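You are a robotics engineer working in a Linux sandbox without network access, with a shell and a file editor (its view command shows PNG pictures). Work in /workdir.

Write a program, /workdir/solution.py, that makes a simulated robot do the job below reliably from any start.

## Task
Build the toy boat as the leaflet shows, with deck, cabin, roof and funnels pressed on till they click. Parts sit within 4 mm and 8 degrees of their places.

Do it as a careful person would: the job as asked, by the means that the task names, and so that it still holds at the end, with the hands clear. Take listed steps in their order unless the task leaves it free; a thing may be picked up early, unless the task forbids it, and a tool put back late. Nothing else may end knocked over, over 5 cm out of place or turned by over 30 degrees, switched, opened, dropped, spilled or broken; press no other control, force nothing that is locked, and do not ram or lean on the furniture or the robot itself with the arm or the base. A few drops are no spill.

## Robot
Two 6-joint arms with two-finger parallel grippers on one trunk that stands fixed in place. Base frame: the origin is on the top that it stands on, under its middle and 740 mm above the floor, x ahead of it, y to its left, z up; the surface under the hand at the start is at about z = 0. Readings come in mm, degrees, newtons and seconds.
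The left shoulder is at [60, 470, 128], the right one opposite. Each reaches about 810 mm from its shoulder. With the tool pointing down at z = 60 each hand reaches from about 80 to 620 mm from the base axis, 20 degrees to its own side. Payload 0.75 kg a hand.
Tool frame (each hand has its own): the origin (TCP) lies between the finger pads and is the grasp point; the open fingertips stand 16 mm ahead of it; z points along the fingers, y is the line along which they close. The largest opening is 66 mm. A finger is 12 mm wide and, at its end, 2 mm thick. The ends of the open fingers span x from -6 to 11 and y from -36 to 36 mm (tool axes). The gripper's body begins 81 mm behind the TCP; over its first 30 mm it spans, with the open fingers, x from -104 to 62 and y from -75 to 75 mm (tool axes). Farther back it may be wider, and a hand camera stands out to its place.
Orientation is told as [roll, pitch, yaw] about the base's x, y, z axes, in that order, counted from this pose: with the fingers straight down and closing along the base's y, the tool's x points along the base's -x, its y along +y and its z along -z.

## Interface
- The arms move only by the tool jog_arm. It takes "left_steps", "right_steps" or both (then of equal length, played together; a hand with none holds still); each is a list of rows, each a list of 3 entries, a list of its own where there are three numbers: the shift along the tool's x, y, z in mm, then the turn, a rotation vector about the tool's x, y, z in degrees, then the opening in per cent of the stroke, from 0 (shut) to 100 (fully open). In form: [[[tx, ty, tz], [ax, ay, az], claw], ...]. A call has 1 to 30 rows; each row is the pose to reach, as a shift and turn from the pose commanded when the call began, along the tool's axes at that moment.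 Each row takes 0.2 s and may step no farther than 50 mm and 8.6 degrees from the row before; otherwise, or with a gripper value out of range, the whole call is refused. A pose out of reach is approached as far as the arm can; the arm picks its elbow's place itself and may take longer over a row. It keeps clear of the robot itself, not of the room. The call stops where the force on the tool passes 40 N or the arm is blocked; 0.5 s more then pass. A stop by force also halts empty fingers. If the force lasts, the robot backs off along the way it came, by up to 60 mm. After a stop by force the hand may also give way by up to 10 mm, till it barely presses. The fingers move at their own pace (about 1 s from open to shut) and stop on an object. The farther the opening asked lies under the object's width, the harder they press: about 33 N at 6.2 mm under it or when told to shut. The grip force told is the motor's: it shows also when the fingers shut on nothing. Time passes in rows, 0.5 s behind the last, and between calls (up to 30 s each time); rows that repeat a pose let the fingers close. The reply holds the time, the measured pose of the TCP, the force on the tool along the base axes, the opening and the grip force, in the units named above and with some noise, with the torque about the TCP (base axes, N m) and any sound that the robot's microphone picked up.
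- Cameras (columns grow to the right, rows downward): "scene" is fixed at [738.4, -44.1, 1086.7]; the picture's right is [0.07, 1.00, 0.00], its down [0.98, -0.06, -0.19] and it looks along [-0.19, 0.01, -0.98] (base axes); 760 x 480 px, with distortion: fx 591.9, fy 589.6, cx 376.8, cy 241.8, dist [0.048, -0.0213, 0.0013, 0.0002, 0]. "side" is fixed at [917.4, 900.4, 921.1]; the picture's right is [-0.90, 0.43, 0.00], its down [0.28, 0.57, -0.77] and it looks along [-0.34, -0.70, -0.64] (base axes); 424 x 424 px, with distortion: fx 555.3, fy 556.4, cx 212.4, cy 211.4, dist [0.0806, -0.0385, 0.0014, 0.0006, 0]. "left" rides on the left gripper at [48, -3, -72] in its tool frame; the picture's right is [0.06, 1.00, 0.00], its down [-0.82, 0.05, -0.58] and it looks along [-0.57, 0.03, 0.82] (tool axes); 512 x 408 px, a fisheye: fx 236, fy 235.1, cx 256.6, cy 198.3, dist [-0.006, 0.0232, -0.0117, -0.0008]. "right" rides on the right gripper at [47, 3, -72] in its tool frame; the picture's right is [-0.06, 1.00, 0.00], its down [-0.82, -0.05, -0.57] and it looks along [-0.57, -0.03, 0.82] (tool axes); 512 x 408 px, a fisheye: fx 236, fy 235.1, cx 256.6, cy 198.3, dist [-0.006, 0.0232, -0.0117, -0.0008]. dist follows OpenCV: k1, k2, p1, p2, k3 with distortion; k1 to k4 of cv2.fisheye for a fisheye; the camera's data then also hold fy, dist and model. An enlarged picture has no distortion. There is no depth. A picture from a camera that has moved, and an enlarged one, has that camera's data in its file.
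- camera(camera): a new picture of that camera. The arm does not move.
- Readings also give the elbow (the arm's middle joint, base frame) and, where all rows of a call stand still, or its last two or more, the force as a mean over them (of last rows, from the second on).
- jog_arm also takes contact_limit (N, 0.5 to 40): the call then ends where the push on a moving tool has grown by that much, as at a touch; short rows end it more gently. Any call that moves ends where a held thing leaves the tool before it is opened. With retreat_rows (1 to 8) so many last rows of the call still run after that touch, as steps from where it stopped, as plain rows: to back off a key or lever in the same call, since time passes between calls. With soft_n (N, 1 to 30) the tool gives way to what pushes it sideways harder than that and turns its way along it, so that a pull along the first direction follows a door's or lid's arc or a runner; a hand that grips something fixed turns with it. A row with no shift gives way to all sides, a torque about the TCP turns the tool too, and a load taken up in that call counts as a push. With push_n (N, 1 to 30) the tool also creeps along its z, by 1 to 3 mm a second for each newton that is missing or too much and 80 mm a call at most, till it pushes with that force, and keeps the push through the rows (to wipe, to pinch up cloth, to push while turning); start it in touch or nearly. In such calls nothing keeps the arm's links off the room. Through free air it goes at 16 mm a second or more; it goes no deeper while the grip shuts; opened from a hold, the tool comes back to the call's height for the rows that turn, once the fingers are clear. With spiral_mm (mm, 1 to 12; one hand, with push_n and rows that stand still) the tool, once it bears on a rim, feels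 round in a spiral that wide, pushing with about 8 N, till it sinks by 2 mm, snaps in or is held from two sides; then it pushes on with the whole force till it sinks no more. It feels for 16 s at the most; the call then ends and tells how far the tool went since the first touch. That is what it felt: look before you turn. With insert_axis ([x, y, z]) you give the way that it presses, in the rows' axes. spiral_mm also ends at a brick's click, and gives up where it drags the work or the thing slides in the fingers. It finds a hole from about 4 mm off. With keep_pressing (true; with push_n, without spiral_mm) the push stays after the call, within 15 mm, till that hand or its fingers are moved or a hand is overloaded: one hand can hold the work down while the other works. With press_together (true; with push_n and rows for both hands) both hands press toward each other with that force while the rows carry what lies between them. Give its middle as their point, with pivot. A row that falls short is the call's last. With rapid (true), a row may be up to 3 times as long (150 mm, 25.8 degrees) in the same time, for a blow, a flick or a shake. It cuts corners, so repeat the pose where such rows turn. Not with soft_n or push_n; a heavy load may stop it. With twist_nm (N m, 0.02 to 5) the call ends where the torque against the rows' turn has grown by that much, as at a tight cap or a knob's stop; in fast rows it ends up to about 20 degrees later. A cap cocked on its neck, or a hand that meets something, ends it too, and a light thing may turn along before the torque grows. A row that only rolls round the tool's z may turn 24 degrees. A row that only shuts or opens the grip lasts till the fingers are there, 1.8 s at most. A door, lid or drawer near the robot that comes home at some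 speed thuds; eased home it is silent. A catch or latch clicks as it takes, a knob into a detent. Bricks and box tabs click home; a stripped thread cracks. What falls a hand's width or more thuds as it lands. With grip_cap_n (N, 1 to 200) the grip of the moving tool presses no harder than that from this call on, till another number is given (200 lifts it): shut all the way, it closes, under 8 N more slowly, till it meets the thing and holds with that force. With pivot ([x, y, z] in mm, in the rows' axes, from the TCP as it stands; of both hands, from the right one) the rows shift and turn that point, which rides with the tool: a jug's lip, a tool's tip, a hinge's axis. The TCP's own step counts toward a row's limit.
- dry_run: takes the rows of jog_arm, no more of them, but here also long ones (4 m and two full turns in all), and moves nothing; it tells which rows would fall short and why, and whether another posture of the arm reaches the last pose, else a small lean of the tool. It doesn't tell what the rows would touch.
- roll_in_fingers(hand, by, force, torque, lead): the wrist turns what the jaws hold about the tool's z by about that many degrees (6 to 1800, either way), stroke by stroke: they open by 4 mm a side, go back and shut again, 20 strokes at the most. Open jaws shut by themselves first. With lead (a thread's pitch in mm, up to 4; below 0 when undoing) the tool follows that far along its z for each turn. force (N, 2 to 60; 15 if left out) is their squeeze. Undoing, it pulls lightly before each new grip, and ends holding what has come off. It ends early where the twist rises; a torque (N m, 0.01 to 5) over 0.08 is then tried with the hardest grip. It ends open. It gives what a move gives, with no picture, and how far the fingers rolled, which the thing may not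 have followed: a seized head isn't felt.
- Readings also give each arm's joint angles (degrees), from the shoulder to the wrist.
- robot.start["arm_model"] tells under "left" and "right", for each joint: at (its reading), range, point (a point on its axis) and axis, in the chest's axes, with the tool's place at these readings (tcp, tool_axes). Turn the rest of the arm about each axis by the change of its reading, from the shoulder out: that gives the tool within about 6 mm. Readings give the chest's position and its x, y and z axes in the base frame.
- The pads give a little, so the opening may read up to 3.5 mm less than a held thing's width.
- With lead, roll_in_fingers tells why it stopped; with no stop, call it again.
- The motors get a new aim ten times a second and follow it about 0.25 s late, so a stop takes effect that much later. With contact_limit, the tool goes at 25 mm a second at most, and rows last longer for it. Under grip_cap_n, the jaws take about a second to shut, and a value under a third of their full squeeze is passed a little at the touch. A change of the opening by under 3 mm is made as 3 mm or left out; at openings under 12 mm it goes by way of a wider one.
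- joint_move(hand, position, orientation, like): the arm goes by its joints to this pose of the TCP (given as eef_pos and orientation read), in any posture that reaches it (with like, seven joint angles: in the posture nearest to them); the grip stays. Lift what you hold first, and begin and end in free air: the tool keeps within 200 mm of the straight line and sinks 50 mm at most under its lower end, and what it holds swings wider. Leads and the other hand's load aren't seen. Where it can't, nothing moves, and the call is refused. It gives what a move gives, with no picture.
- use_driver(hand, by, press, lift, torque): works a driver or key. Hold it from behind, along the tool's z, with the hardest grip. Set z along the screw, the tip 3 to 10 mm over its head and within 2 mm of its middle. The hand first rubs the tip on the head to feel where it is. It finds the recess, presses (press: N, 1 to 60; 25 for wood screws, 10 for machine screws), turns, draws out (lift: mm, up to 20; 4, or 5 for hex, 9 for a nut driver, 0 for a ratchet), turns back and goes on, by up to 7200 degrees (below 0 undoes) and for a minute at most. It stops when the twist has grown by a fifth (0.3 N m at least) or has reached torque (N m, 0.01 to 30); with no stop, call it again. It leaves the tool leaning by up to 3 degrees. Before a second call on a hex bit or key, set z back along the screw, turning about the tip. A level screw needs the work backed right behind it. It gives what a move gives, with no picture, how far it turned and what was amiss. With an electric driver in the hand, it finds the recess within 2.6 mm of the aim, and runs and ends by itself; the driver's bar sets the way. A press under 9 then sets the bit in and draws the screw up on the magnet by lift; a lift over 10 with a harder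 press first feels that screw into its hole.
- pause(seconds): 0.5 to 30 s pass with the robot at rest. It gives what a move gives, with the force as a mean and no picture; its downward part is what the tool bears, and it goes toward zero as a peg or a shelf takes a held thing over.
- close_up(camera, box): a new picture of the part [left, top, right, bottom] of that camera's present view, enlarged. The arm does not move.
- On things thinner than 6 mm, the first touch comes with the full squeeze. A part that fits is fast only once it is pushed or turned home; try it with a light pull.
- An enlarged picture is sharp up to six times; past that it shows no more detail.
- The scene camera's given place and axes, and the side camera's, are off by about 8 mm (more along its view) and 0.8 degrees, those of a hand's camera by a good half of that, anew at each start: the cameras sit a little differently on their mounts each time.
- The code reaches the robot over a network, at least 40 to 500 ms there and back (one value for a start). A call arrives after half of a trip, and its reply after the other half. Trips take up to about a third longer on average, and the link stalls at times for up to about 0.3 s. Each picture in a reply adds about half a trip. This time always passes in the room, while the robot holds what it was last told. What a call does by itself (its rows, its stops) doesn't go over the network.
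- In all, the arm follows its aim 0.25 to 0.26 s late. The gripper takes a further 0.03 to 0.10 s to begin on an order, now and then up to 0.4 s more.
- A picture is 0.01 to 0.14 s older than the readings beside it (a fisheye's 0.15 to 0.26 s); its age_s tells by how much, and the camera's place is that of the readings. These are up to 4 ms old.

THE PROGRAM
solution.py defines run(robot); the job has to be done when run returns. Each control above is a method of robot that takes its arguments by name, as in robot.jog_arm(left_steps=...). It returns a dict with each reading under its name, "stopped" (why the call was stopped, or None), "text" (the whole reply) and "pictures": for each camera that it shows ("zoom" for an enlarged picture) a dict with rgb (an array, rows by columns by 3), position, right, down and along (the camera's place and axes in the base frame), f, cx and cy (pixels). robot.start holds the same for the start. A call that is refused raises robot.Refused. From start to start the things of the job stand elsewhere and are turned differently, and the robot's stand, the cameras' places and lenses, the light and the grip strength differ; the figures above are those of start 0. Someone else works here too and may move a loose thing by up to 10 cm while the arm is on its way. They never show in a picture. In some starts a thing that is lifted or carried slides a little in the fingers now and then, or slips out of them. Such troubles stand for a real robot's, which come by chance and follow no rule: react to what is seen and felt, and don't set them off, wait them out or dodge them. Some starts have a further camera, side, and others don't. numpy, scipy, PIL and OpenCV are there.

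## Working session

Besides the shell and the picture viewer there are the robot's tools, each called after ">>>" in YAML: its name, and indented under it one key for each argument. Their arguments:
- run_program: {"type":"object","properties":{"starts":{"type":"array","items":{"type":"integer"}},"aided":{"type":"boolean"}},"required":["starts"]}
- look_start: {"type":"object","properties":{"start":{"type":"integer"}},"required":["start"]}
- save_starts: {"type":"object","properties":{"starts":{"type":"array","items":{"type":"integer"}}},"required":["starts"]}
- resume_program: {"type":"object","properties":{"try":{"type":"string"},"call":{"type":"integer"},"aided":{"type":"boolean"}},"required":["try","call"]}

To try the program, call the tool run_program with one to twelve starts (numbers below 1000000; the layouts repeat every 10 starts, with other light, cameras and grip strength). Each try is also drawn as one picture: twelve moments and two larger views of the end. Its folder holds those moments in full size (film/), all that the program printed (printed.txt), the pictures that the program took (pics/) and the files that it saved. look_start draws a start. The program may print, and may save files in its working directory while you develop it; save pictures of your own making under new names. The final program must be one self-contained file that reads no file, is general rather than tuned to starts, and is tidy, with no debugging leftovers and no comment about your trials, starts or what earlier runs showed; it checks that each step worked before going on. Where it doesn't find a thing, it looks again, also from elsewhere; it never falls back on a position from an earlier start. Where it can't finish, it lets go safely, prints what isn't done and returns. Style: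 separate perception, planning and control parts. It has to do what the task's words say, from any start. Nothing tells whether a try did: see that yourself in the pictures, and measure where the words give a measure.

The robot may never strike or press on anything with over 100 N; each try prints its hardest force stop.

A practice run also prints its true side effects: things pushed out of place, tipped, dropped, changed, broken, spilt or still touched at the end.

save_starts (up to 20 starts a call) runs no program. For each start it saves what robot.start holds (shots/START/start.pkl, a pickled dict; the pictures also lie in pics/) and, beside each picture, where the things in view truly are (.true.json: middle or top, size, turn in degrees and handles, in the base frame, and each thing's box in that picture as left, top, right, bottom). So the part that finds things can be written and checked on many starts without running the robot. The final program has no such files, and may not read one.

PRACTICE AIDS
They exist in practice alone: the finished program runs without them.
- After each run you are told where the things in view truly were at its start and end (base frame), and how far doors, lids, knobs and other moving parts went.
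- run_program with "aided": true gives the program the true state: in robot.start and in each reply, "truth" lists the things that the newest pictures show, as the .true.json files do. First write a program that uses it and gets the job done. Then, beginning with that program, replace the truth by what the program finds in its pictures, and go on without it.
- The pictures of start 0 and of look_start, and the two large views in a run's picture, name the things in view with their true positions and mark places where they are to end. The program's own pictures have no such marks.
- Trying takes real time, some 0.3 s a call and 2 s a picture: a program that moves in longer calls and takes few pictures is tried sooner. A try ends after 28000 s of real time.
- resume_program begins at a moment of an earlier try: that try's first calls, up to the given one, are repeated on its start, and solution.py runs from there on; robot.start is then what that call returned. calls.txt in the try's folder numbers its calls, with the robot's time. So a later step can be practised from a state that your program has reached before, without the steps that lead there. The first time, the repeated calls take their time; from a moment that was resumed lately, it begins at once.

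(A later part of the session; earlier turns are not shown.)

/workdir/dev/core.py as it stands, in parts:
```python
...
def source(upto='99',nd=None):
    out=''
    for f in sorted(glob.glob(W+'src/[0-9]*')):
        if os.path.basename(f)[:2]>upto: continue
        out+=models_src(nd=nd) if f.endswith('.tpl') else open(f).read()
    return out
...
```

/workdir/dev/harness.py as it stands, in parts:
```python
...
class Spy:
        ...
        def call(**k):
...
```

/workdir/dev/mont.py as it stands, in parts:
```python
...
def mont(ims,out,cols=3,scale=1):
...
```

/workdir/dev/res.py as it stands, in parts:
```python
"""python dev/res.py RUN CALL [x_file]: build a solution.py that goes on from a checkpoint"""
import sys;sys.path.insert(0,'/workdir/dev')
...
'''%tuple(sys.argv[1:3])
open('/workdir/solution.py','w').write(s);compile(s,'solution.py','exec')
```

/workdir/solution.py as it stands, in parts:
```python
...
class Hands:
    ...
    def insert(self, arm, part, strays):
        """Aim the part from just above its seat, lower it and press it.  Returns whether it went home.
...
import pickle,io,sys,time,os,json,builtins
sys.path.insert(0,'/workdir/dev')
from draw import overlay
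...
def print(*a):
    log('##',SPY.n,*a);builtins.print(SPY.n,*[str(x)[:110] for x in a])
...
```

```bash
cd /workdir; cat > dev/final.py <<'E'
"""the clean, self-contained build"""
import sys,re;sys.path.insert(0,'/workdir/dev')
import core
s=core.source(nd=2)
s=re.sub(r'\n    def note\(self, \*what\):\n        pass\n','',s)
s=re.sub(r'\n *self\.note\(.*\)','',s)
open('/workdir/solution.py','w').write(s);compile(s,'solution.py','exec')
print(len(s.splitlines()),'lines', max(map(len,s.splitlines())),'widest')
E
python dev/final.py; grep -n "note\|detail\|source\|\.tell" solution.py; cat src/20_shape.py
```

```text
2324 lines 137 widest
312:        source = np.tile(np.arange(count), 3)[valid]
313:        self.source = kept[source]
315:        self.along, self.paint = along[source], curves[source, 17].astype(int)
317:        seen_length = np.linalg.norm(np.cross(unit(sight), along), axis=1)[source]
318:        self.weight = seen_length * size[source] / gap * np.where(self.rim, 1, crease[source])
319:        self.blur = np.where(self.rim, 0, 0.4 * radius[source])
331:        for name in ("source", "points", "normals", "along", "paint", "rim", "weight", "blur"):
651:    sighting.detail = outline, slopes, trust * odds.sum(1), (odds * misses).sum(1) / (odds.sum(1) + 1e-9)

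# ======================================================================================
# Perception: shapes and their outlines
# ======================================================================================

class Shape:
    """A rigid thing: sampled curves that may show as edges, and a skin that hides things.

    A curve sample is a ball of some radius on a core line, with the normals of the two faces
    that meet there.  That covers sharp edges, rounded edges, cylinders and cones alike.
    """

    def __init__(self, step=1.0):
        self.step = step
        self.curves = np.zeros((0, 18))
        self.skin = np.zeros((0, 3, 3))
        self.skin_paint = np.zeros(0, int)
        self.points = None

    def add(self, other, frame=np.eye(4)):
        curves = other.curves.copy()
        curves[:, :3] = carry(frame, curves[:, :3])
        for k in (3, 6, 9):
            curves[:, k:k + 3] = curves[:, k:k + 3] @ frame[:3, :3].T
        self.curves = np.vstack([self.curves, curves])
        self.skin = np.concatenate([self.skin, carry(frame, other.skin)])
        self.skin_paint = np.r_[self.skin_paint, other.skin_paint]
        return self

    def curve(self, core, along, first, second, step, paint, radius=0.0, slope=0.0, kind="ridge",
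              crease=1.0):
        """kind: a "ridge" can be a silhouette, a "seam" never is, a "tube" always is."""
        rows = np.zeros((len(core), 18))
        rows[:, :3], rows[:, 3:6], rows[:, 6:9], rows[:, 9:12] = core, along, first, second
        cosine = (rows[:, 6:9] * rows[:, 9:12]).sum(1)
        width = {"ridge": np.sqrt(np.clip((1 + cosine) / 2, 0, 1)), "seam": 2, "tube": -2}[kind]
        for k, value in enumerate((radius, slope, width, crease * (kind != "tube"), step, paint)):
            rows[:, 12 + k] = value
        self.curves = np.vstack([self.curves, rows])

    def fractions(self, length, least=1):
        count = max(least, int(length / self.step + 0.37))
        return (np.arange(count)[:, None] + 0.5) / count, length / count

    def line(self, start, end, first, second, paint, **style):
        start, end = np.asarray(start, float), np.asarray(end, float)
        share, step = self.fractions(np.linalg.norm(end - start))
        self.curve(start + share * (end - start), unit(end - start), first, second, step, paint, **style)

    def cover(self, rings, paint, capped=True):
        """Skin between rings that run anticlockwise and rise on the outside."""
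        rings = np.asarray(rings, float)
        if capped:
            rings = np.concatenate([np.broadcast_to(rings[0].mean(0), rings[:1].shape), rings,
                                    np.broadcast_to(rings[-1].mean(0), rings[:1].shape)])
        following = np.roll(rings, -1, axis=1)
        skin = np.concatenate([np.stack([rings[:-1], following[:-1], following[1:]], 2),
                               np.stack([rings[:-1], following[1:], rings[1:]], 2)]).reshape(-1, 3, 3)
        skin = skin[np.linalg.norm(np.cross(skin[:, 1] - skin[:, 0], skin[:, 2] - skin[:, 0]), axis=1) > 1e-3]
        self.skin = np.concatenate([self.skin, skin])
        self.skin_paint = np.r_[self.skin_paint, np.full(len(skin), paint)]

    def loft(self, rings, paint, levels=None, uprights=True):
        """A flat-faced body through polygons; `levels` names those whose edges are drawn."""
        rings = np.asarray(rings, float)
        following = np.roll(rings, -1, axis=1)
        sides = unit(np.cross(following[:-1] - rings[1:], following[1:] - rings[:-1]))
        lids = np.broadcast_to(UP, rings[:1].shape)
        faces = np.concatenate([-lids, sides, lids])

        def edge(start, end, first, second):
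            bend = np.cross(first, second) @ unit(end - start)
            if abs(bend) > 0.05:
                self.line(start, end, first, second, paint, kind="ridge" if bend > 0 else "seam",
                          crease=float(first @ second < 0.75))

        for level in range(len(rings)):
            for k in range(rings.shape[1]):
                if levels is None or level in levels:
                    edge(rings[level, k], following[level, k], faces[level + 1, k], faces[level, k])
                if uprights and level + 1 < len(rings) and rings[level + 1, k, 2] > rings[level, k, 2]:
                    edge(rings[level, k], rings[level + 1, k], sides[level, k - 1], sides[level, k])
        self.cover(rings, paint)
        return self

    def block(self, low, high, radius, paint, foot=True, crease=0.5):
        """A box with rounded edges; without `foot` it grows out of a face under it."""
        low, high = np.array(low, float) + radius, np.array(high, float) - radius
        if not foot:
            low[2] -= radius
        for axis in range(3):
            others = [(axis + 1) % 3, (axis + 2) % 3]
            for signs in ((1, 1), (1, -1), (-1, 1), (-1, -1)):
                start, normals = low.copy(), np.eye(3)[others] * np.array(signs)[:, None]
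                start[others] = np.where(np.array(signs) > 0, high[others], low[others])
                end = start.copy()
                end[axis] = high[axis]
                if foot or normals[:, 2].min() >= 0:
                    self.line(start, end, *normals, paint, radius=radius, crease=crease)
        corners = np.array([[high[0], low[1]], high[:2], [low[0], high[1]], low[:2]]).repeat(2, axis=0)
        outward = np.array([[0, -1], [1, 0], [1, 0], [0, 1], [0, 1], [-1, 0], [-1, 0], [0, -1]])
        self.cover([np.c_[corners + outward * grow, np.full(8, z)] for grow, z in
                    ((0, low[2] - radius * foot), (radius, low[2]), (radius, high[2]), (0, high[2] + radius))], paint)
        return self

    def lathe(self, profile, paint, centre=(0, 0), crease=1.0, sides=12, capped=True):
        """A turned body from (radius, height, rounding) points, rising on the outside.

        A rounding of None draws no edge at that point.  `paint` may be a list, one entry a point.
        """
        points = np.array([p[:2] for p in profile], float)
        paints = np.broadcast_to(paint, len(points))
        ways = np.vstack([[1, 0], unit(np.diff(points, axis=0)), [-1, 0]])
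        normals = np.c_[ways[:, 1], -ways[:, 0]]
        middle = np.r_[centre, 0.0]
        rims = []
        for k, (point, rounding) in enumerate(zip(points, (p[2] for p in profile))):
            first, second = normals[k], normals[k + 1]
            convex = first[0] * second[1] - first[1] * second[0] > 1e-6
            radius = (rounding or 0) * convex
            core = point - radius * (first + second) / max(1 + first @ second, 1e-6)
            rims.append([core + radius * n for n in (first, unit(first + second), second)][:3 if radius else 1])
            if rounding is None:
                continue
            share, step = self.fractions(2 * np.pi * point[0], 12)
            out = np.c_[np.cos(2 * np.pi * share), np.sin(2 * np.pi * share), 0 * share]
            self.curve(middle + out * core[0] + UP * core[1], np.cross(UP, out), out * first[0] + UP * first[1],
                       out * second[0] + UP * second[1], step, paints[k], radius=radius,
                       kind="ridge" if convex else "seam",
                       crease=crease * (radius < 1.6) * (1.0 if first @ second < 0.9 or not convex else 0.0))
        for k in range(len(points) - 1):
            start, end, normal = rims[k][-1], rims[k + 1][0], normals[k + 1]
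            if normal[0] > 0.7 and end[1] - start[1] > 0.5 and (profile[k][2], profile[k + 1][2]) != (None, None):
                share, step = self.fractions(end[1] - start[1])
                wall = start + share * (end - start)
                radius = wall[:, 0] / normal[0]
                self.curve(middle + UP * (wall[:, 1] - radius * normal[1])[:, None], UP, EX, EX, step, paints[k],
                           radius=radius, slope=normal[1], kind="tube")
        angles = np.arange(sides) * 2 * np.pi / sides
        count = len(self.skin)
        self.cover([middle + np.c_[r * np.cos(angles), r * np.sin(angles), np.full(sides, z)]
                    for rim in rims for r, z in rim], paints[0], capped)
        nearest = np.searchsorted(np.maximum.accumulate(points[:, 1]), self.skin[count:, :, 2].mean(1), "right") - 1
        self.skin_paint[count:] = paints[np.clip(nearest, 0, len(points) - 1)]
        return self

    def drop(self, where):
        """Leave out the curve samples whose core points `where` picks."""
        self.curves = self.curves[~where(self.curves[:, :3])]
        return self

    def cloud(self):
        """Points every few mm along the skin's edges."""
        if self.points is None:
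            first, second = self.skin.reshape(-1, 3), np.roll(self.skin, 1, axis=1).reshape(-1, 3)
            counts = (np.linalg.norm(second - first, axis=1) / 2.5).astype(int) + 1
            points = np.vstack([np.linspace(a, b, n, endpoint=False) for a, b, n in zip(first, second, counts)])
            self.points = points[np.unique(np.round(points / 3), axis=0, return_index=True)[1]]
        return self.points


def first_hits(rays, skin):
    """For rays from the origin: the multiple of each at which it meets the skin, and the face."""
    normals = np.cross(skin[:, 1] - skin[:, 0], skin[:, 2] - skin[:, 0])
    offsets = (normals * skin[:, 0]).sum(1)
    facing = np.flatnonzero(offsets < 0)
    reach, face = np.full(len(rays), np.inf), np.zeros(len(rays), int)
    rays32 = rays.astype(np.float32)
    inside = np.ones((len(rays), len(facing)), bool)
    for k in range(3):
        inside &= rays32 @ np.cross(skin[facing, k], skin[facing, k - 1]).astype(np.float32).T >= 0
    ray, hit = np.nonzero(inside)
    hit = facing[hit]
    multiple = offsets[hit] / np.minimum((rays[ray] * normals[hit]).sum(1), -1e-9)
    order = np.argsort(-multiple)
    reach[ray[order]], face[ray[order]] = multiple[order], hit[order]
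    return reach, face


class Outline:
    """The edges of a shape that a view shows, with the shape at a pose in the camera's frame."""

    def __init__(self, view, shape, frame, screens=None, gap=3.0, clipped=True):
        curves, eye = shape.curves, inverse(frame)[:3, 3]
        sight = curves[:, :3] - eye
        size = curves[:, 16] * view.focal[0] / np.linalg.norm(sight, axis=1)
        kept = np.flatnonzero(np.diff(np.floor(np.r_[0, np.cumsum(size / gap)])) > 0)
        curves, sight, size = curves[kept], sight[kept], np.maximum(size[kept], gap)
        core, along, first, second = (curves[:, k:k + 3] for k in (0, 3, 6, 9))
        radius, slope, width, crease = curves[:, 12:16].T
        ahead = (sight * along).sum(1)
        square = sight - along * ahead[:, None]
        towards, middle = unit(square), unit(first + second)
        across = np.cross(along, towards)
        tip = (-radius - slope * ahead) / np.maximum(np.linalg.norm(square, axis=1), 1e-9)
        side = np.sqrt(np.clip(1 - slope ** 2 - tip ** 2, 0, 1))
        normal = [slope[:, None] * along + tip[:, None] * towards + sign * side[:, None] * across for sign in (1, -1)]
        valid = [(side > 0.05) & ((n * middle).sum(1) >= width) for n in normal]
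        points = [core + radius[:, None] * n for n in normal + [middle]]
        facing = np.maximum((unit(sight) * first).sum(1), (unit(sight) * second).sum(1))
        valid.append((crease > 0) & (facing < -0.08))
        valid, count = np.concatenate(valid), len(curves)
        source = np.tile(np.arange(count), 3)[valid]
        self.source = kept[source]
        self.points, self.normals = np.vstack(points)[valid], np.vstack(normal + [across])[valid]
        self.along, self.paint = along[source], curves[source, 17].astype(int)
        self.rim = (np.arange(3 * count) < 2 * count)[valid]
        seen_length = np.linalg.norm(np.cross(unit(sight), along), axis=1)[source]
        self.weight = seen_length * size[source] / gap * np.where(self.rim, 1, crease[source])
        self.blur = np.where(self.rim, 0, 0.4 * radius[source])
        self.whole = self.weight.sum()
        self.keep((view.shows(carry(frame, self.points)) | (not clipped)) & (seen_length > 0.2))
        skin, paints = carry(frame, shape.skin), shape.skin_paint
        if screens is not None:
            skin, paints = np.concatenate([skin, screens.skin]), np.r_[paints, screens.skin_paint]
        rays = carry(frame, self.points + 0.3 * self.normals * self.rim[:, None])
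        self.keep((1 - first_hits(rays, skin)[0]) * np.linalg.norm(rays, axis=1) < 1.0)
        reach, face = first_hits(carry(frame, self.points + 1.5 * self.normals), skin)
        self.border = self.rim & (np.isinf(reach) | (paints[face] != self.paint))

    def keep(self, chosen):
        for name in ("source", "points", "normals", "along", "paint", "rim", "weight", "blur"):
            setattr(self, name, getattr(self, name)[chosen])

    def in_picture(self, view, frame):
        """Pixels, unit normals and tangents in the picture, and pixels a mm across the edge."""
        pixels, moved, ahead = (view.project(carry(frame, self.points + 0.1 * d))
                                for d in (0, self.normals, self.along))
        tangent = unit(ahead - pixels)
        normal = tangent[:, ::-1] * (1, -1)
        scale = 10 * ((moved - pixels) * normal).sum(1)
        return pixels, normal * np.sign(scale)[:, None], tangent, np.abs(scale)
```

```bash
cd /workdir; cat src/40_fit.py; sed -n '/^# The parts/,/^# Perception: finding/p' solution.py | head -150
```

```text
# ======================================================================================
# Perception: finding a shape's pose in a picture
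# ======================================================================================

def ramp(value, low, high):
    return np.clip((value - low) / (high - low), 0, 1)


class View:
    """A picture with its camera's optics."""

    def __init__(self, picture, cast=(0.03, -0.13)):
        self.rgb = np.asarray(picture["rgb"])[..., :3].astype(np.float32)
        self.size = np.array(self.rgb.shape[1::-1])
        axes = np.array([picture["right"], picture["down"], picture["along"]], float).T
        self.told = pose(Rotation.from_matrix(axes).as_matrix(), picture["position"])
        self.focal = np.array([picture["f"], picture.get("fy") or picture["f"]], float)
        self.centre = np.array([picture["cx"], picture["cy"]], float)
        self.model = picture.get("model")
        self.dist = np.array(picture["dist"], float) if self.model else None
        self.cast = cast
        self.layers = {}

    def project(self, points):
        x, y, z = np.moveaxis(np.asarray(points), -1, 0)
        k = self.dist
        if self.model == "fisheye":
            radius = np.maximum(np.hypot(x, y), 1e-9)
            angle = np.arctan2(radius, z)
            a2 = angle * angle
            gain = angle * (1 + a2 * (k[0] + a2 * (k[1] + a2 * (k[2] + a2 * k[3])))) / radius
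            u, v = x * gain, y * gain
        else:
            u, v = x / np.maximum(z, 1e-3), y / np.maximum(z, 1e-3)
            if self.model:
                r2 = np.minimum(u * u + v * v, 2.0)
                gain = 1 + r2 * (k[0] + r2 * (k[1] + r2 * k[4]))
                u, v = (u * gain + 2 * k[2] * u * v + k[3] * (r2 + 2 * u * u),
                        v * gain + k[2] * (r2 + 2 * v * v) + 2 * k[3] * u * v)
        return np.stack([u, v], -1) * self.focal + self.centre

    def rays(self, pixels):
        """Unit directions in the camera's frame."""
        pixels = np.asarray(pixels, float)
        plane = (pixels - self.centre) / self.focal
        for _ in range(6):
            if self.model == "fisheye":
                angle = np.maximum(np.linalg.norm(plane, axis=-1, keepdims=True), 1e-9)
                rays = np.concatenate([plane * np.sin(angle) / angle, np.cos(angle)], -1)
            else:
                rays = unit(np.concatenate([plane, np.ones_like(plane[..., :1])], -1))
            plane = plane + (pixels - self.project(rays)) / self.focal
        return rays

    def shows(self, points, margin=4):
        pixels = self.project(points)
        return ((pixels > margin) & (pixels < self.size - 1 - margin)).all(-1) & (unit(points)[..., 2] > 0.5)

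    def layer(self, name, make):
        if name not in self.layers:
            self.layers[name] = make()
        return self.layers[name]

    def tones(self):
        """Brightness and two colour differences, scaled so that faint edges weigh alike."""
        def make():
            r, g, b = np.moveaxis(self.rgb, -1, 0)
            tones = np.dstack([(r + g + b) / 3, 1.2 * (r - g), 1.2 * ((r + g) / 2 - b)])
            return cv2.GaussianBlur(tones, (0, 0), 0.7)
        return self.layer("tones", make)

    def chroma(self):
        """Log brightness, and log red and blue over green as they differ from the table top's."""
        def make():
            r, g, b = np.moveaxis(np.log(cv2.GaussianBlur(self.rgb, (0, 0), 0.8) + 4), -1, 0)
            return np.maximum(np.maximum(r, g), b), r - g - self.cast[0], b - g - self.cast[1]
        return self.layer("chroma", make)

    def likeness(self, paint):
        """How much each pixel looks like that paint, 0 to 1."""
        def make():
            light, red, blue = self.chroma()
            dark = np.percentile(light[::4, ::4], 80) - light
            if paint == BLUE:
                return ramp(blue - red, 0.15, 0.45) * ramp(blue, 0.08, 0.2) * ramp(red, 0.03, -0.05)
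            if paint == YELLOW:
                return ramp(-blue, 0.22, 0.5) * ramp(red, -0.1, 0.0) * ramp(red, 0.55, 0.4)
            if paint == RED:
                return ramp(red, 0.25, 0.6) * ramp(blue / np.maximum(red, 0.1), -0.55, -0.35)
            if paint == ORANGE:
                return ramp(red, 0.25, 0.55) * ramp(blue / np.maximum(red, 0.1), -0.25, -0.5)
            if paint == GREEN:
                return ramp(-red, 0.12, 0.35) * ramp(blue, 0.05, -0.1)
            if paint == BLACK:
                return ramp(dark, 0.25, 1.0) * ramp(np.hypot(red, blue), 0.5, 0.35)
            if paint == NAVY:
                return ramp(dark, 0.3, 0.8) * ramp(blue, 0.15, 0.35) * ramp(red, -0.6, -0.4)
            if paint == WHITE:
                return ramp(blue, -0.07, 0.01) * ramp(np.hypot(red, blue), 0.3, 0.18) * ramp(dark, 0.9, 0.5)
            if paint == GREY:
                return ramp(blue, -0.04, 0.08) * ramp(np.hypot(red, blue), 0.42, 0.3) * ramp(dark, 1.4, 1.0)
            return np.zeros_like(light)
        return self.layer(paint, lambda: make().astype(np.float32))


def sample(image, pixels):
    pixels = np.asarray(pixels, np.float32)
    return cv2.remap(image, pixels[..., 0], pixels[..., 1], cv2.INTER_LINEAR, borderMode=cv2.BORDER_REPLICATE)


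class Sighting:
    """A fitted pose in the camera's frame, what the picture tells about it, and how well it fits.

    match: how much of the outline lies on edges; share: how much of the outline is in view
    tint: how well the paint suits inside the outline; colour: how much better than outside it
    """

    def __init__(self, frame, information=np.zeros((6, 6)), match=0.0, share=0.0, tint=0.0, colour=0.0):
        self.frame, self.information = frame, information
        self.match, self.share, self.tint, self.colour = match, share, tint, colour


def edge_candidates(view, outline, frame, reach):
    """The likeliest picture edges across each outline point: offsets in pixels and strengths."""
    pixels, normal, tangent, scale = outline.in_picture(view, frame)
    steps = np.arange(-reach - 2, reach + 3)
    lines = pixels[:, None] + steps[:, None] * normal[:, None]
    tones = sum(sample(view.tones(), lines + k * tangent[:, None]) for k in (-3, -1.5, 0, 1.5, 3)) / 5
    slope = np.linalg.norm(tones[:, 2:] - tones[:, :-2], axis=2) / 2
    before, here, after = slope[:, :-2], slope[:, 1:-1], slope[:, 2:]
    offsets = steps[2:-2] + np.clip((after - before) / np.maximum(2 * (2 * here - before - after), 1e-6), -0.5, 0.5)
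    faint = 0.8 + 0.012 * tones[:, 2:-2, 0]
    strength = (here >= before) * (here > after) * ramp(here / faint, 0.5, 1.5) * (here / (here + 4 * faint))
    paints = np.tile([1.0, 0.0], (len(pixels), 1))
    for paint in set(outline.paint[outline.border]) - {PLAIN}:
        rows = outline.border & (outline.paint == paint)
        inner, outer = (sample(view.likeness(paint), lines[rows, 2:-2] + k * normal[rows, None]) for k in (-3, 3))
        trust, least = (0.5, 0.3) if paint in NEUTRAL else (0.85, 0.05)
        strength[rows] *= 1.5 * np.clip(1 - trust + trust * (inner - outer), least, 1)
        paints[rows] = np.c_[inner[:, reach], (inner - outer)[:, reach]]
    best = np.argsort(-strength, axis=1)[:, :4]
    return np.take_along_axis(offsets, best, 1), np.take_along_axis(strength, best, 1), scale, paints


def refine(view, shape, frame, expected, doubt, screens=None, reaches=(7, 4, 3)):
    """Fit the outline to the picture's edges, held by an expected pose and its covariance."""
    belief = np.linalg.inv(doubt)
    for reach in reaches:
        outline = Outline(view, shape, frame, screens)
        if len(outline.points) < 12:
            return Sighting(frame)
        offsets, strength, scale, paints = edge_candidates(view, outline, frame, reach)
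        slopes = np.c_[outline.normals, np.cross(outline.points, outline.normals)] * scale[:, None]
        softness = (outline.blur * scale) ** 2
        strayed, step = twist_between(expected, frame), np.zeros(6)
        for width in np.geomspace(reach / 2, max(reach / 5, 0.8), 6):
            misses = offsets - (slopes @ step)[:, None]
            odds = strength * np.exp(-misses ** 2 / (2 * (width ** 2 + softness))[:, None])
            odds /= odds.sum(1, keepdims=True) + 0.06
            trust = outline.weight / (2 * width ** 2 + 4 * softness + (0.25 * scale) ** 2)
            information = slopes.T @ (slopes * (trust * odds.sum(1))[:, None])
            pull = slopes.T @ (trust * (odds * offsets).sum(1))
            step = np.linalg.solve(information + belief, pull - belief @ strayed)
        frame = twisted(frame, step)
    tinted = outline.weight * (outline.border & (outline.paint != PLAIN))
    sighting = Sighting(frame, information, np.average(odds.sum(1), weights=outline.weight + 1e-9),
                        outline.weight.sum() / outline.whole, *np.average(paints, 0, tinted + 1e-9))
    sighting.detail = outline, slopes, trust * odds.sum(1), (odds * misses).sum(1) / (odds.sum(1) + 1e-9)
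    return sighting


def evidence(view, paints, grain):
    """Coarse maps for the search, `grain` pixels a cell: edges by direction, and paints."""
    def shrunk(image):
        return cv2.resize(image, None, fx=1 / grain, fy=1 / grain, interpolation=cv2.INTER_AREA)

    def edges():
        fine = max(1, grain // 2)
        tones = cv2.resize(view.tones(), None, fx=1 / fine, fy=1 / fine, interpolation=cv2.INTER_AREA)
        du, dv = cv2.Sobel(tones, -1, 1, 0) / 8, cv2.Sobel(tones, -1, 0, 1) / 8
        uu, uv, vv = (du * du).sum(2), (du * dv).sum(2), (dv * dv).sum(2)
        total = uu + vv + 1e-6
        strength = total / (total + (2 + 0.035 * tones[..., 0]) ** 2)
        maps = []
        for angle in np.arange(8) * np.pi / 8:
            c, s = np.cos(angle), np.sin(angle)
            aligned = strength * np.clip((c * c * uu + 2 * c * s * uv + s * s * vv) / total, 0, 1) ** 4
            aligned = cv2.dilate(aligned.astype(np.float32), np.ones((2 + (grain > 1),) * 2))
            maps.append(cv2.resize(aligned, shrunk(view.rgb[..., 0]).shape[::-1], interpolation=cv2.INTER_AREA))
        return np.array([cv2.GaussianBlur(m, (0, 0), 0.7) for m in maps])

    tints = {p: view.layer((p, grain), lambda: cv2.GaussianBlur(shrunk(view.likeness(p)), (0, 0), 0.7)) for p in paints}
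    return view.layer(("edges", grain), edges), tints


class Template:
    """A few points of an outline, to judge quickly how well each of many poses suits a picture."""

    def __init__(self, view, outline, frame, count):
        self.view, self.random = view, np.random.default_rng(len(outline.points))
        marks = np.cumsum(outline.weight) / outline.weight.sum()
        chosen = np.searchsorted(marks, (np.arange(count) + 0.5) / count)
        self.pixels, self.across, _, self.scale = (values[chosen] for values in outline.in_picture(view, frame))
        self.points, self.normals = outline.points[chosen], outline.normals[chosen]
        self.paint = np.where(outline.border, outline.paint, PLAIN)[chosen]
        self.bins = np.round(np.arctan2(self.across[:, 1], self.across[:, 0]) * 8 / np.pi).astype(int) % 8

    def scores(self, placed, grain, neutral):
        """One score for each copy of the points, placed in the camera's frame.

        `neutral` is the weight of paints that light and shade can mimic.
        """
        edges, tints = evidence(self.view, set(self.paint) - {PLAIN}, grain)
        cells = (self.view.project(placed) + 0.5) / grain
        limit = np.array(edges.shape[:0:-1]) - 1
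        whole = np.clip(cells, 0, limit).astype(int)
        total = edges[self.bins, whole[..., 1], whole[..., 0]].sum(1)
        for tint, image in tints.items():
            rows = self.paint == tint
            inner, outer = (np.clip(cells[:, rows] + k * self.across[rows], 0, limit).astype(int) for k in (-1.5, 1.5))
            contrast = image[inner[..., 1], inner[..., 0]] - image[outer[..., 1], outer[..., 0]]
            total += (neutral if tint in NEUTRAL else 1.5) * contrast.sum(1)
        return total / len(self.points)


def search(view, shape, expected, doubt, screens=None, keep=3):
    """The poses within the doubt whose outlines suit the picture best, from coarse to fine."""
    outline = Outline(view, shape, expected, screens, gap=2.0)
    if len(outline.points) < 12:
        return []
    template = Template(view, outline, expected, 140)
    points, normals, random = template.points, template.normals, template.random
    root = np.linalg.cholesky(doubt)
    slopes = np.c_[normals, np.cross(points, normals)] * template.scale[:, None] @ root
    sways, modes = np.linalg.eigh(slopes.T @ slopes / len(points))
    sways, root = np.sqrt(np.maximum(sways, 1e-9)), root @ modes
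    extent = np.sqrt(max(np.linalg.eigvalsh(np.cov(template.pixels.T))[0], 1))

    def scores(draws, grain):
        twists = draws @ root.T
        moved = points @ Rotation.from_rotvec(twists[:, 3:]).as_matrix().transpose(0, 2, 1) + twists[:, None, :3]
        return template.scores(carry(expected, moved), grain, 0.5) - 0.004 * (draws ** 2).sum(1)

    grain = int(2 ** np.clip(np.round(np.log2(min(sways[-1] / 2, extent / 3))), 1, 4))
    draws = 1.3 * random.standard_normal((2500, 6))
    while True:
        for _ in range(2):
            order = np.argsort(-scores(draws, grain))[:400]
            leaders = []
            while len(order) and len(leaders) < 12:
                leaders.append(draws[order[0]])
                order = order[np.linalg.norm((draws[order] - leaders[-1]) * sways, axis=1) > 1.2 * grain]
            stride = np.minimum(0.7 * grain / sways, 0.6)
            draws = np.vstack([leaders, np.repeat(leaders, 60, axis=0) + stride * random.standard_normal((60 * len(leaders), 6))])
        if grain <= 2:
            return [twisted(expected, root @ leader) for leader in leaders[:keep]]
        grain //= 2


def scan(view, eye, shape, rests, area, ground, neutral):
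    """The likeliest poses of a shape that lies somewhere in an area, each with its score and doubt.

    The rests are its poses on a floor at the origin, up to 15 degrees apart; `eye` is the camera's
    pose, and `ground` tells the floor's height at places, or NaN where there is no room.
    """
    radius = max(np.linalg.norm(carry(rest, shape.cloud())[:, :2], axis=1).max() for rest in rests)
    pitch, to_camera = np.clip(radius / 6, 2.5, 8), inverse(eye)
    count = int(7 * DEG * radius / pitch) + 1
    sways = (np.arange(count) - (count - 1) / 2) * 15 * DEG / count
    spots = grid(area, pitch)
    spots[:, 2] = ground(spots)
    spots = spots[view.shows(carry(to_camera, spots), 10)]
    cells = np.floor((spots[:, :2] - area[::2]) / (0.33 * eye[2, 3])) @ (1, 100)
    found = []
    for cell in np.unique(cells):
        places = spots[cells == cell]
        middle, offsets = shift(*places.mean(0)), (places @ eye[:3, :3]).astype(np.float32)
        grain = max(2, round(pitch * view.focal[0] / np.linalg.norm(middle[:3, 3] - eye[:3, 3])))
        for rest in rests:
            frame = to_camera @ middle @ rest
            template = Template(view, Outline(view, shape, frame, gap=2.0, clipped=False), frame, 64)
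            for swayed in (upright((0, 0, 0), sway) @ rest for sway in sways):
                points = carry(to_camera @ swayed, template.points).astype(np.float32)
                scores = template.scores(points + offsets[:, None], grain, neutral)
                for _ in range(3):
                    best = scores.argmax()
                    found.append((scores[best], shift(*places[best]) @ swayed))
                    scores[np.linalg.norm(places - places[best], axis=1) < radius] = -np.inf
    found.sort(key=lambda entry: -entry[0])
    leaders = []
    for score, frame in found:
        if len(leaders) == 12 or score < 0.45 * found[0][0]:
            break
        steps = [twist_between(other, frame) for _, other, _ in leaders]
        if all(np.linalg.norm(step[:3]) > 0.6 * radius or np.linalg.norm(step[3:]) > 35 * DEG for step in steps):
            leaders.append((score, frame, resting_spread(frame, pitch, 6, 2.5, 1)))
    return leaders


def face_turn(view, frame):
    """How far the captain is turned from a pose in the camera's frame, as told by the dark spots of his eyes.

    Where they ought to show and do not, he is taken to face away.
    """
    angles = np.arange(180) * 2 * DEG
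    out = np.c_[np.cos(angles + DEG), np.sin(angles + DEG), 0 * angles]
    points = carry(frame, 7.7 * out + UP * np.array([31.8, 32.8, 29, 28.2])[:, None, None])
    facing = -(unit(points[0]) * (out @ frame[:3, :3].T)).sum(1)
    eyes, cheeks = sample(view.chroma()[0], view.project(points)).reshape(2, 2, -1).mean(1)
    dark = np.min([np.roll(eyes, 5), np.roll(eyes, -5), cheeks], axis=0) - eyes
    votes = np.maximum(dark, 0) * (facing > 0.1) - 0.3 * ramp(facing, 0.1, 0.4)
    scores = np.roll(votes, 34) + np.roll(votes, 57)
    if scores.max() > 0.2:
        return wrapped(angles[scores.argmax()])
    return wrapped(angles[facing.argmin()] + np.pi / 2) if scores[0] < -0.2 else 0.0


def locate(view, shape, expected, doubt, screens=None):
    """The best fit of the shape near an expected pose in the camera's frame."""
    starts = search(view, shape, expected, doubt, screens)
    sightings = [refine(view, shape, start, expected, doubt, screens, (6, 4)) for start in starts + [expected]]
    best = max(sightings, key=lambda s: s.match + 0.5 * s.colour - 0.004 * oddness(twist_between(expected, s.frame), doubt))
    return refine(view, shape, best.frame, expected, doubt, screens, (4, 3))
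```

>>> run_program:
  starts: [55,56,57]

```text
start 55: the program ran to its end; ended at 1500 s after 757 calls; force stops 0; side effects: none; picture: runs/033_start55/film.png
truly, at the start (base frame, mm): boat hull middle [445.0, -101.0, 20.0], turned 111.0 degrees; ballast weight middle [598.0, -337.0, 15.0], turned 174.0 degrees; ballast weight middle [603.0, -288.0, 15.0], turned 174.0 degrees; paddle wheel axle middle [482.0, -296.0, 31.0], turned 174.0 degrees; boat mast middle [414.0, 257.0, 51.0], turned 91.0 degrees; toy captain middle [469.0, 258.0, 25.0], turned 91.0 degrees; orange lifebuoy middle [532.0, 252.0, 9.0], turned 91.0 degrees; white lifebuoy middle [596.0, 253.0, 9.0], turned 91.0 degrees; boat deck middle [500.0, -405.0, 22.0], turned 174.0 degrees; boat cabin middle [591.0, 146.0, 24.0], turned 91.0 degrees; cabin roof middle [511.0, 144.0, 15.0], turned 91.0 degrees; boat funnel middle [416.0, 117.0, 22.0], turned 91.0 degrees; boat funnel middle [415.0, 175.0, 22.0], turned 91.0 degrees; boat leaflet middle [188.0, 75.0, 133.0], turned 92.0 degrees; small red t-shirt middle [204.0, -254.0, 11.0], its own corners (two of the hem, then the upper outer ends) [[95.0, -281.0, 12.0], [95.0, -207.0, 8.0], [174.0, -188.0, 9.0], [176.0, -319.0, 11.0]], the middle of its top edge [92.0, -259.0, 8.0], 27% lying open; deck parts tray middle [511.0, -354.0, 7.0], turned 84.0 degrees
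truly, at the end (base frame, mm): boat hull middle [393.0, -30.0, 20.0], turned 126.0 degrees; ballast weight middle [376.0, -6.0, 16.0], turned -55.0 degrees; ballast weight middle [433.0, -84.0, 16.0], turned 125.0 degrees; paddle wheel axle middle [414.0, -58.0, 29.0], turned -145.0 degrees; boat mast middle [350.0, 32.0, 92.0], turned 65.0 degrees; toy captain middle [369.0, 4.0, 66.0], turned 124.0 degrees; orange lifebuoy middle [440.0, -96.0, 50.0], turned 66.0 degrees; white lifebuoy middle [441.0, -96.0, 60.0], turned 125.0 degrees; boat deck middle [393.0, -30.0, 54.0], turned 125.0 degrees; boat cabin middle [404.0, -46.0, 65.0], turned 125.0 degrees; cabin roof middle [404.0, -46.0, 91.0], turned 125.0 degrees; boat funnel middle [393.0, -30.0, 108.0], turned 78.0 degrees; boat funnel middle [416.0, -62.0, 108.0], turned 48.0 degrees; deck parts tray middle [511.0, -354.0, 7.0], turned 84.0 degrees; small red t-shirt middle [204.0, -254.0, 11.0], its own corners (two of the hem, then the upper outer ends) [[95.0, -281.0, 12.0], [95.0, -207.0, 8.0], [174.0, -188.0, 9.0], [176.0, -319.0, 11.0]], the middle of its top edge [92.0, -259.0, 8.0], 27% lying open; cabin parts tray middle [505.0, 189.0, 9.0], turned 91.0 degrees
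Trouble: the white buoy is not where it was
Trouble: the right arm was stopped in row 10 (right hand): the held thing left the tool
The boat is built.

start 56: the program ran to its end; ended at 1532 s after 842 calls; force stops 0; side effects: none; picture: runs/033_start56/film.png
truly, at the start (base frame, mm): boat hull middle [463.0, -84.0, 20.0], turned 120.0 degrees; ballast weight middle [596.0, -336.0, 15.0], turned 172.0 degrees; ballast weight middle [603.0, -286.0, 15.0], turned 172.0 degrees; paddle wheel axle middle [481.0, -291.0, 31.0], turned 172.0 degrees; boat mast middle [424.0, 268.0, 51.0], turned 94.0 degrees; toy captain middle [478.0, 272.0, 25.0], turned 94.0 degrees; orange lifebuoy middle [542.0, 268.0, 9.0], turned 94.0 degrees; white lifebuoy middle [606.0, 272.0, 9.0], turned 94.0 degrees; boat deck middle [496.0, -401.0, 22.0], turned 172.0 degrees; boat cabin middle [606.0, 165.0, 24.0], turned 94.0 degrees; cabin roof middle [526.0, 160.0, 15.0], turned 94.0 degrees; boat funnel middle [433.0, 129.0, 22.0], turned 94.0 degrees; boat funnel middle [429.0, 187.0, 22.0], turned 94.0 degrees; boat leaflet middle [190.0, 73.0, 133.0], turned 83.0 degrees; small red t-shirt middle [204.0, -254.0, 11.0], its own corners (two of the hem, then the upper outer ends) [[95.0, -281.0, 12.0], [95.0, -207.0, 8.0], [174.0, -188.0, 9.0], [176.0, -319.0, 11.0]], the middle of its top edge [92.0, -259.0, 8.0], 27% lying open; cabin parts tray middle [518.0, 204.0, 9.0], turned 94.0 degrees
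truly, at the end (base frame, mm): boat hull middle [391.0, -23.0, 20.0], turned 126.0 degrees; ballast weight middle [374.0, 2.0, 16.0], turned -54.0 degrees; ballast weight middle [432.0, -77.0, 16.0], turned 126.0 degrees; paddle wheel axle middle [412.0, -50.0, 29.0], turned -143.0 degrees; boat mast middle [346.0, 38.0, 92.0], turned 66.0 degrees; toy captain middle [366.0, 11.0, 66.0], turned 125.0 degrees; orange lifebuoy middle [439.0, -88.0, 50.0], turned 100.0 degrees; white lifebuoy middle [439.0, -88.0, 60.0], turned 94.0 degrees; boat deck middle [391.0, -23.0, 54.0], turned 126.0 degrees; boat cabin middle [403.0, -39.0, 65.0], turned 126.0 degrees; cabin roof middle [403.0, -39.0, 91.0], turned 126.0 degrees; boat funnel middle [391.0, -23.0, 108.0], turned 81.0 degrees; boat funnel middle [415.0, -55.0, 108.0], turned 50.0 degrees; deck parts tray middle [508.0, -350.0, 7.0], turned 82.0 degrees; small red t-shirt middle [204.0, -254.0, 11.0], its own corners (two of the hem, then the upper outer ends) [[95.0, -281.0, 12.0], [95.0, -207.0, 8.0], [174.0, -188.0, 9.0], [176.0, -319.0, 11.0]], the middle of its top edge [92.0, -259.0, 8.0], 27% lying open; cabin parts tray middle [518.0, 204.0, 9.0], turned 94.0 degrees
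Trouble: the right arm was stopped in row 11 (right hand): the held thing left the tool
Trouble: no arm can take the cabin to the boat where it stands
Trouble: no arm can take the cabin to the boat where it stands
Trouble: no arm can take the aft funnel to the boat where it stands
Trouble: the aft funnel is not where it was
The boat is built.

start 57: the program ran to its end; ended at 1100 s after 622 calls; force stops 0; side effects: none; picture: runs/033_start57/film.png
truly, at the start (base frame, mm): boat hull middle [477.0, -72.0, 20.0], turned 101.0 degrees; ballast weight middle [600.0, -336.0, 15.0], turned 176.0 degrees; ballast weight middle [604.0, -286.0, 15.0], turned 176.0 degrees; paddle wheel axle middle [483.0, -298.0, 31.0], turned 176.0 degrees; boat mast middle [409.0, 257.0, 51.0], turned 92.0 degrees; toy captain middle [464.0, 259.0, 25.0], turned 92.0 degrees; orange lifebuoy middle [527.0, 253.0, 9.0], turned 92.0 degrees; white lifebuoy middle [591.0, 256.0, 9.0], turned 92.0 degrees; boat deck middle [504.0, -407.0, 22.0], turned 176.0 degrees; boat cabin middle [588.0, 149.0, 24.0], turned 92.0 degrees; cabin roof middle [508.0, 146.0, 15.0], turned 92.0 degrees; boat funnel middle [414.0, 117.0, 22.0], turned 92.0 degrees; boat funnel middle [412.0, 175.0, 22.0], turned 92.0 degrees; boat leaflet middle [186.0, 145.0, 133.0], turned 81.0 degrees; small red t-shirt middle [204.0, -254.0, 11.0], its own corners (two of the hem, then the upper outer ends) [[95.0, -281.0, 12.0], [95.0, -207.0, 8.0], [174.0, -188.0, 9.0], [176.0, -319.0, 11.0]], the middle of its top edge [92.0, -259.0, 8.0], 27% lying open; cabin parts tray middle [502.0, 190.0, 9.0], turned 92.0 degrees
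truly, at the end (base frame, mm): boat hull middle [395.0, -31.0, 20.0], turned 124.0 degrees; ballast weight middle [378.0, -6.0, 16.0], turned -55.0 degrees; ballast weight middle [433.0, -87.0, 16.0], turned 125.0 degrees; paddle wheel axle middle [415.0, -59.0, 29.0], turned -146.0 degrees; boat mast middle [352.0, 31.0, 92.0], turned 64.0 degrees; toy captain middle [371.0, 3.0, 66.0], turned 124.0 degrees; orange lifebuoy middle [440.0, -97.0, 50.0], turned 155.0 degrees; white lifebuoy middle [441.0, -98.0, 60.0], turned 94.0 degrees; boat deck middle [395.0, -31.0, 54.0], turned 124.0 degrees; boat cabin middle [406.0, -48.0, 65.0], turned 124.0 degrees; cabin roof middle [406.0, -48.0, 91.0], turned 124.0 degrees; boat funnel middle [395.0, -31.0, 108.0], turned 80.0 degrees; boat funnel middle [417.0, -64.0, 108.0], turned 50.0 degrees; deck parts tray middle [513.0, -355.0, 7.0], turned 86.0 degrees; small red t-shirt middle [204.0, -254.0, 11.0], its own corners (two of the hem, then the upper outer ends) [[95.0, -281.0, 12.0], [95.0, -207.0, 8.0], [174.0, -188.0, 9.0], [176.0, -319.0, 11.0]], the middle of its top edge [92.0, -259.0, 8.0], 27% lying open; cabin parts tray middle [502.0, 190.0, 9.0], turned 92.0 degrees
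Trouble: the captain does not sit right
Trouble: the captain is turned otherwise than was thought
The boat is built.
```

```bash
cd /workdir; ls runs/033_start57 | head; ls runs/033_start57/pics | wc -l; head -5 runs/033_start57/calls.txt; cat dev/chk.py; du -sh runs; df -h /workdir | tail -1
```

```text
calls.txt
film
film.png
pics
printed.txt
solution.py
388
1 0.8 s joint_move
2 3.6 s jog_arm
3 6.4 s jog_arm
4 7.4 s jog_arm
5 7.5 s close_up
"""end state of aided runs: each part's distance from its place (mm) and tilt, in the hull's frame"""
import sys,glob,json,numpy as np
SEAT={'ballast weight':[(-68,16),(30,16)],'paddle wheel axle':[(-35,29)],'boat deck':[(0,54)],'boat cabin':[(-20,64.5)],'cabin roof':[(-20,90.5)],'boat funnel':[(-39,108),(-1,108)],'orange lifebuoy':[(-80,50)],'white lifebuoy':[(-80,60)],'toy captain':[(42,66)],'boat mast':[(76,92)]}
def check(T):
    h=next(t for t in T if t['name']=='boat hull');a=np.radians(h['yaw']);R=np.array([[np.cos(a),-np.sin(a)],[np.sin(a),np.cos(a)]]);out=[]
    for t in T:
        if t['name'] in SEAT:
            p=np.r_[(np.array(t['centre'][:2])-h['centre'][:2])@R,t['centre'][2]];e=min(np.linalg.norm(p-(x,0,z)) for x,z in SEAT[t['name']])
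            y=(t['yaw']-h['yaw']+180)%360-180
            out.append('%s %.1f%s%s'%(t['name'].split()[-1][:4],e,'/t%d'%t['tilt'] if t['tilt'] else '','/y%d'%y if 'capt' in t['name'] else ''))
    return ' '.join(out)
if __name__=='__main__':
  for run in sorted(glob.glob('runs/'+sys.argv[1]+'*')):
    print(run[5:],check(json.loads(open(run+'/truth.jsonl').readlines()[-1])[3]))
18G	runs
/dev/vda        252G   20G   63G  24% /
```

View /workdir/runs/033_start57/film.png

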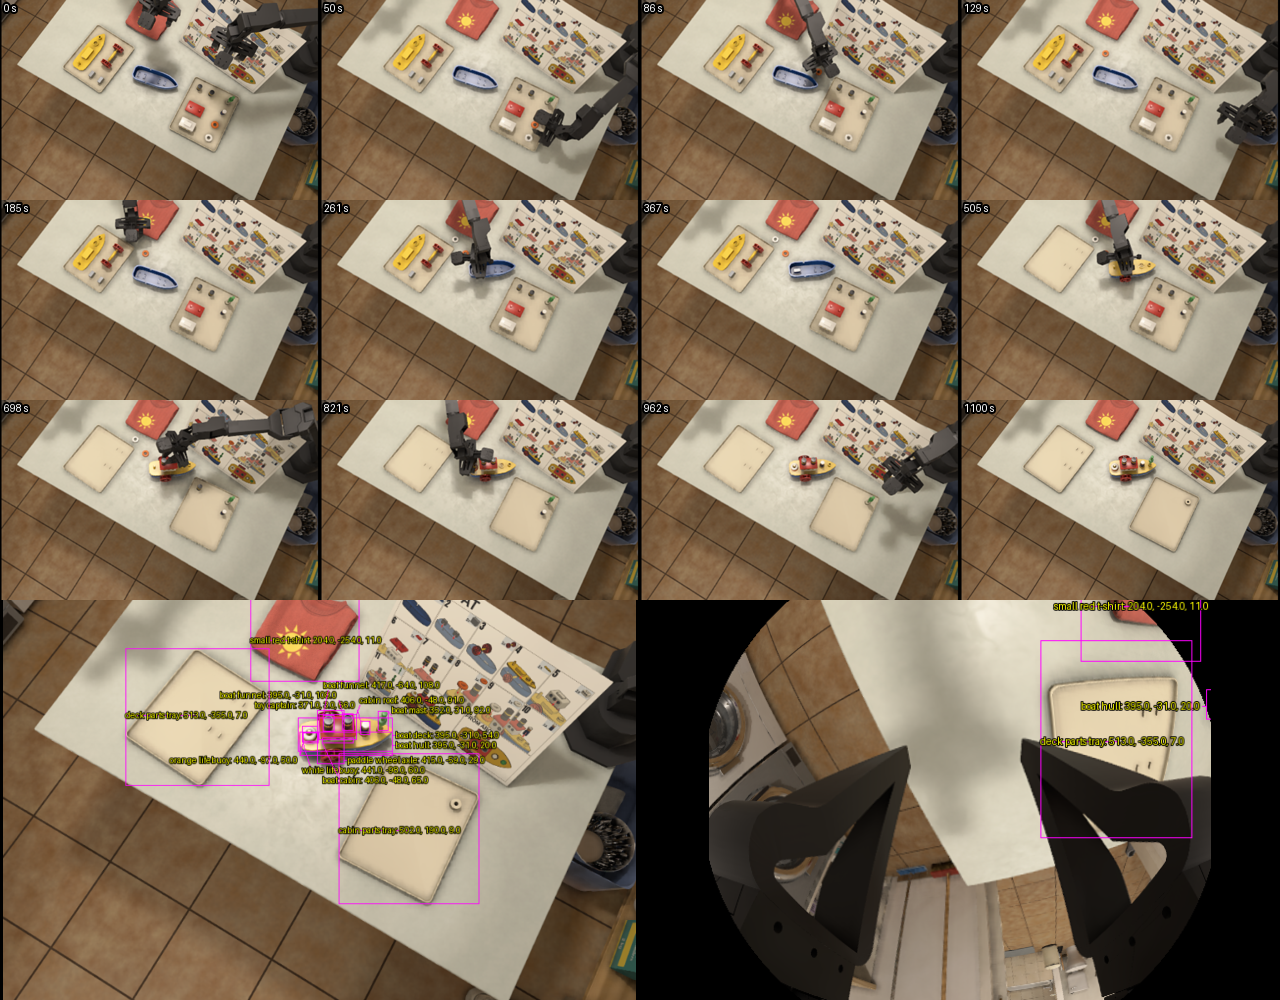

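```bash
cd /workdir; awk '$2>860 && $2<1060' runs/033_start57/calls.txt | tr '\n' ';' ; ls runs/033_start57/pics | tail -90 | grep png | tr '\n' ' '; cat dev/mont.py
```

```text
486 864.7 s jog_arm;487 865.6 s jog_arm;488 870.4 s jog_arm;489 873.2 s jog_arm;490 876.0 s jog_arm;491 878.5 s jog_arm;492 879.8 s jog_arm;493 881.2 s jog_arm;494 881.3 s close_up;495 882.7 s jog_arm;496 884.1 s jog_arm;497 885.9 s jog_arm;498 885.9 s close_up;499 888.1 s jog_arm;500 891.3 s jog_arm;501 894.5 s jog_arm;502 894.6 s close_up;503 894.7 s close_up;504 898.7 s jog_arm;505 902.1 s jog_arm;506 902.2 s close_up;507 903.8 s jog_arm;508 903.8 s close_up;509 905.7 s jog_arm;510 905.8 s close_up;511 907.7 s jog_arm;512 908.5 s jog_arm;513 909.6 s jog_arm;514 911.4 s jog_arm;515 914.8 s jog_arm;516 917.8 s jog_arm;517 917.8 s camera;518 920.7 s jog_arm;519 920.8 s close_up;520 924.2 s jog_arm;521 925.6 s jog_arm;522 926.8 s jog_arm;523 926.8 s close_up;524 928.5 s jog_arm;525 929.4 s jog_arm;526 931.2 s jog_arm;527 931.3 s close_up;528 932.0 s close_up;529 932.2 s close_up;530 933.2 s close_up;531 934.9 s jog_arm;532 938.6 s jog_arm;533 942.0 s jog_arm;534 942.0 s close_up;535 942.1 s close_up;536 946.2 s jog_arm;537 949.6 s jog_arm;538 949.6 s close_up;539 951.4 s jog_arm;540 954.8 s jog_arm;541 958.0 s jog_arm;542 958.0 s close_up;543 958.1 s close_up;544 962.5 s jog_arm;545 965.8 s jog_arm;546 965.9 s close_up;547 967.5 s jog_arm;548 967.5 s close_up;549 969.5 s jog_arm;550 969.5 s close_up;551 971.7 s jog_arm;552 974.4 s jog_arm;553 979.0 s jog_arm;554 979.8 s jog_arm;555 980.8 s jog_arm;556 982.5 s jog_arm;557 986.4 s jog_arm;558 986.5 s camera;559 989.4 s jog_arm;560 989.5 s close_up;561 995.1 s jog_arm;562 997.8 s jog_arm;563 1002.6 s jog_arm;564 1007.4 s jog_arm;565 1010.6 s jog_arm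;566 1011.9 s jog_arm;567 1013.1 s jog_arm;568 1013.2 s close_up;569 1014.9 s jog_arm;570 1015.9 s jog_arm;571 1017.6 s jog_arm;572 1017.7 s close_up;573 1018.5 s close_up;574 1020.2 s jog_arm;575 1023.9 s jog_arm;576 1027.3 s jog_arm;577 1027.3 s close_up;578 1027.5 s close_up;579 1032.3 s jog_arm;580 1032.4 s close_up;581 1033.9 s jog_arm;582 1034.0 s close_up;583 1036.3 s jog_arm;584 1036.4 s close_up;585 1038.8 s jog_arm;586 1043.6 s jog_arm;587 1048.2 s jog_arm;588 1049.2 s jog_arm;589 1050.1 s jog_arm;590 1051.2 s jog_arm;591 1053.0 s jog_arm;592 1057.8 s jog_arm;593 1057.8 s camera;570_left.png 572_zoom.png 576_zoom.png 580_zoom.png 581_zoom.png 582_zoom.png 583_zoom.png 587_zoom.png 588_zoom.png 591_zoom.png 595_zoom.png 596_zoom.png 600_zoom.png 602_zoom.png 604_zoom.png 612_left.png 614_zoom.png 623_zoom.png 627_zoom.png 628_zoom.png 632_zoom.png 633_zoom.png 635_zoom.png 637_zoom.png 639_zoom.png 648_left.png 650_zoom.png 655_zoom.png 659_zoom.png 663_zoom.png 664_zoom.png 665_zoom.png 666_zoom.png 667_zoom.png 668_zoom.png 669_zoom.png 670_zoom.png 671_zoom.png 672_zoom.png 673_zoom.png 674_zoom.png 675_zoom.png 676_zoom.png 677_zoom.png 678_zoom.png import cv2,numpy as np,sys
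def mont(ims,out,cols=3,scale=1):
    ims=[cv2.imread(f) if isinstance(f,str) else f for f in ims]
    h=max(i.shape[0] for i in ims); w=max(i.shape[1] for i in ims)
    ims=[cv2.copyMakeBorder(i,0,h-i.shape[0],0,w-i.shape[1],0) for i in ims]
    cols=min(cols,len(ims))
    while len(ims)%cols: ims.append(np.zeros_like(ims[0]))
    M=np.vstack([np.hstack(ims[k:k+cols]) for k in range(0,len(ims),cols)])
    if scale!=1: M=cv2.resize(M,None,fx=scale,fy=scale,interpolation=cv2.INTER_AREA if scale<1 else cv2.INTER_CUBIC)
    cv2.imwrite(out,M)
if __name__=='__main__': mont(sys.argv[3:],sys.argv[1],int(sys.argv[2]))
```

```bash
cd /workdir; cat > dev/pm.py <<'E'
"""python dev/pm.py RUN OUT COLS call...: montage of the pictures taken at these calls"""
import sys,glob,os,cv2;sys.path.insert(0,'/workdir/dev')
from mont import mont
run='runs/'+sys.argv[1];calls=[int(l.split()[0]) for l in open(run+'/calls.txt') if l.split()[3] in('camera','close_up')]
fs=sorted(f for f in glob.glob(run+'/pics/*.png') if not os.path.basename(f).startswith('000'));fs.sort(key=lambda f:int(os.path.basename(f).split('_')[0]))
print(len(calls),len(fs));M=dict(zip(calls,fs));ims=[]
for c in map(int,sys.argv[4:]):
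    im=cv2.imread(M[c]);im=cv2.resize(im,None,fx=400/max(im.shape),fy=400/max(im.shape),interpolation=cv2.INTER_AREA);cv2.putText(im,str(c),(4,16),0,.55,(0,255,255),2);ims.append(im)
mont(ims,sys.argv[2],int(sys.argv[3]))
E
python dev/pm.py 033_start57 v/a.jpg 4 506 510 523 527 528 529 530 538 546 550 572 573
```

```text
190 190
```

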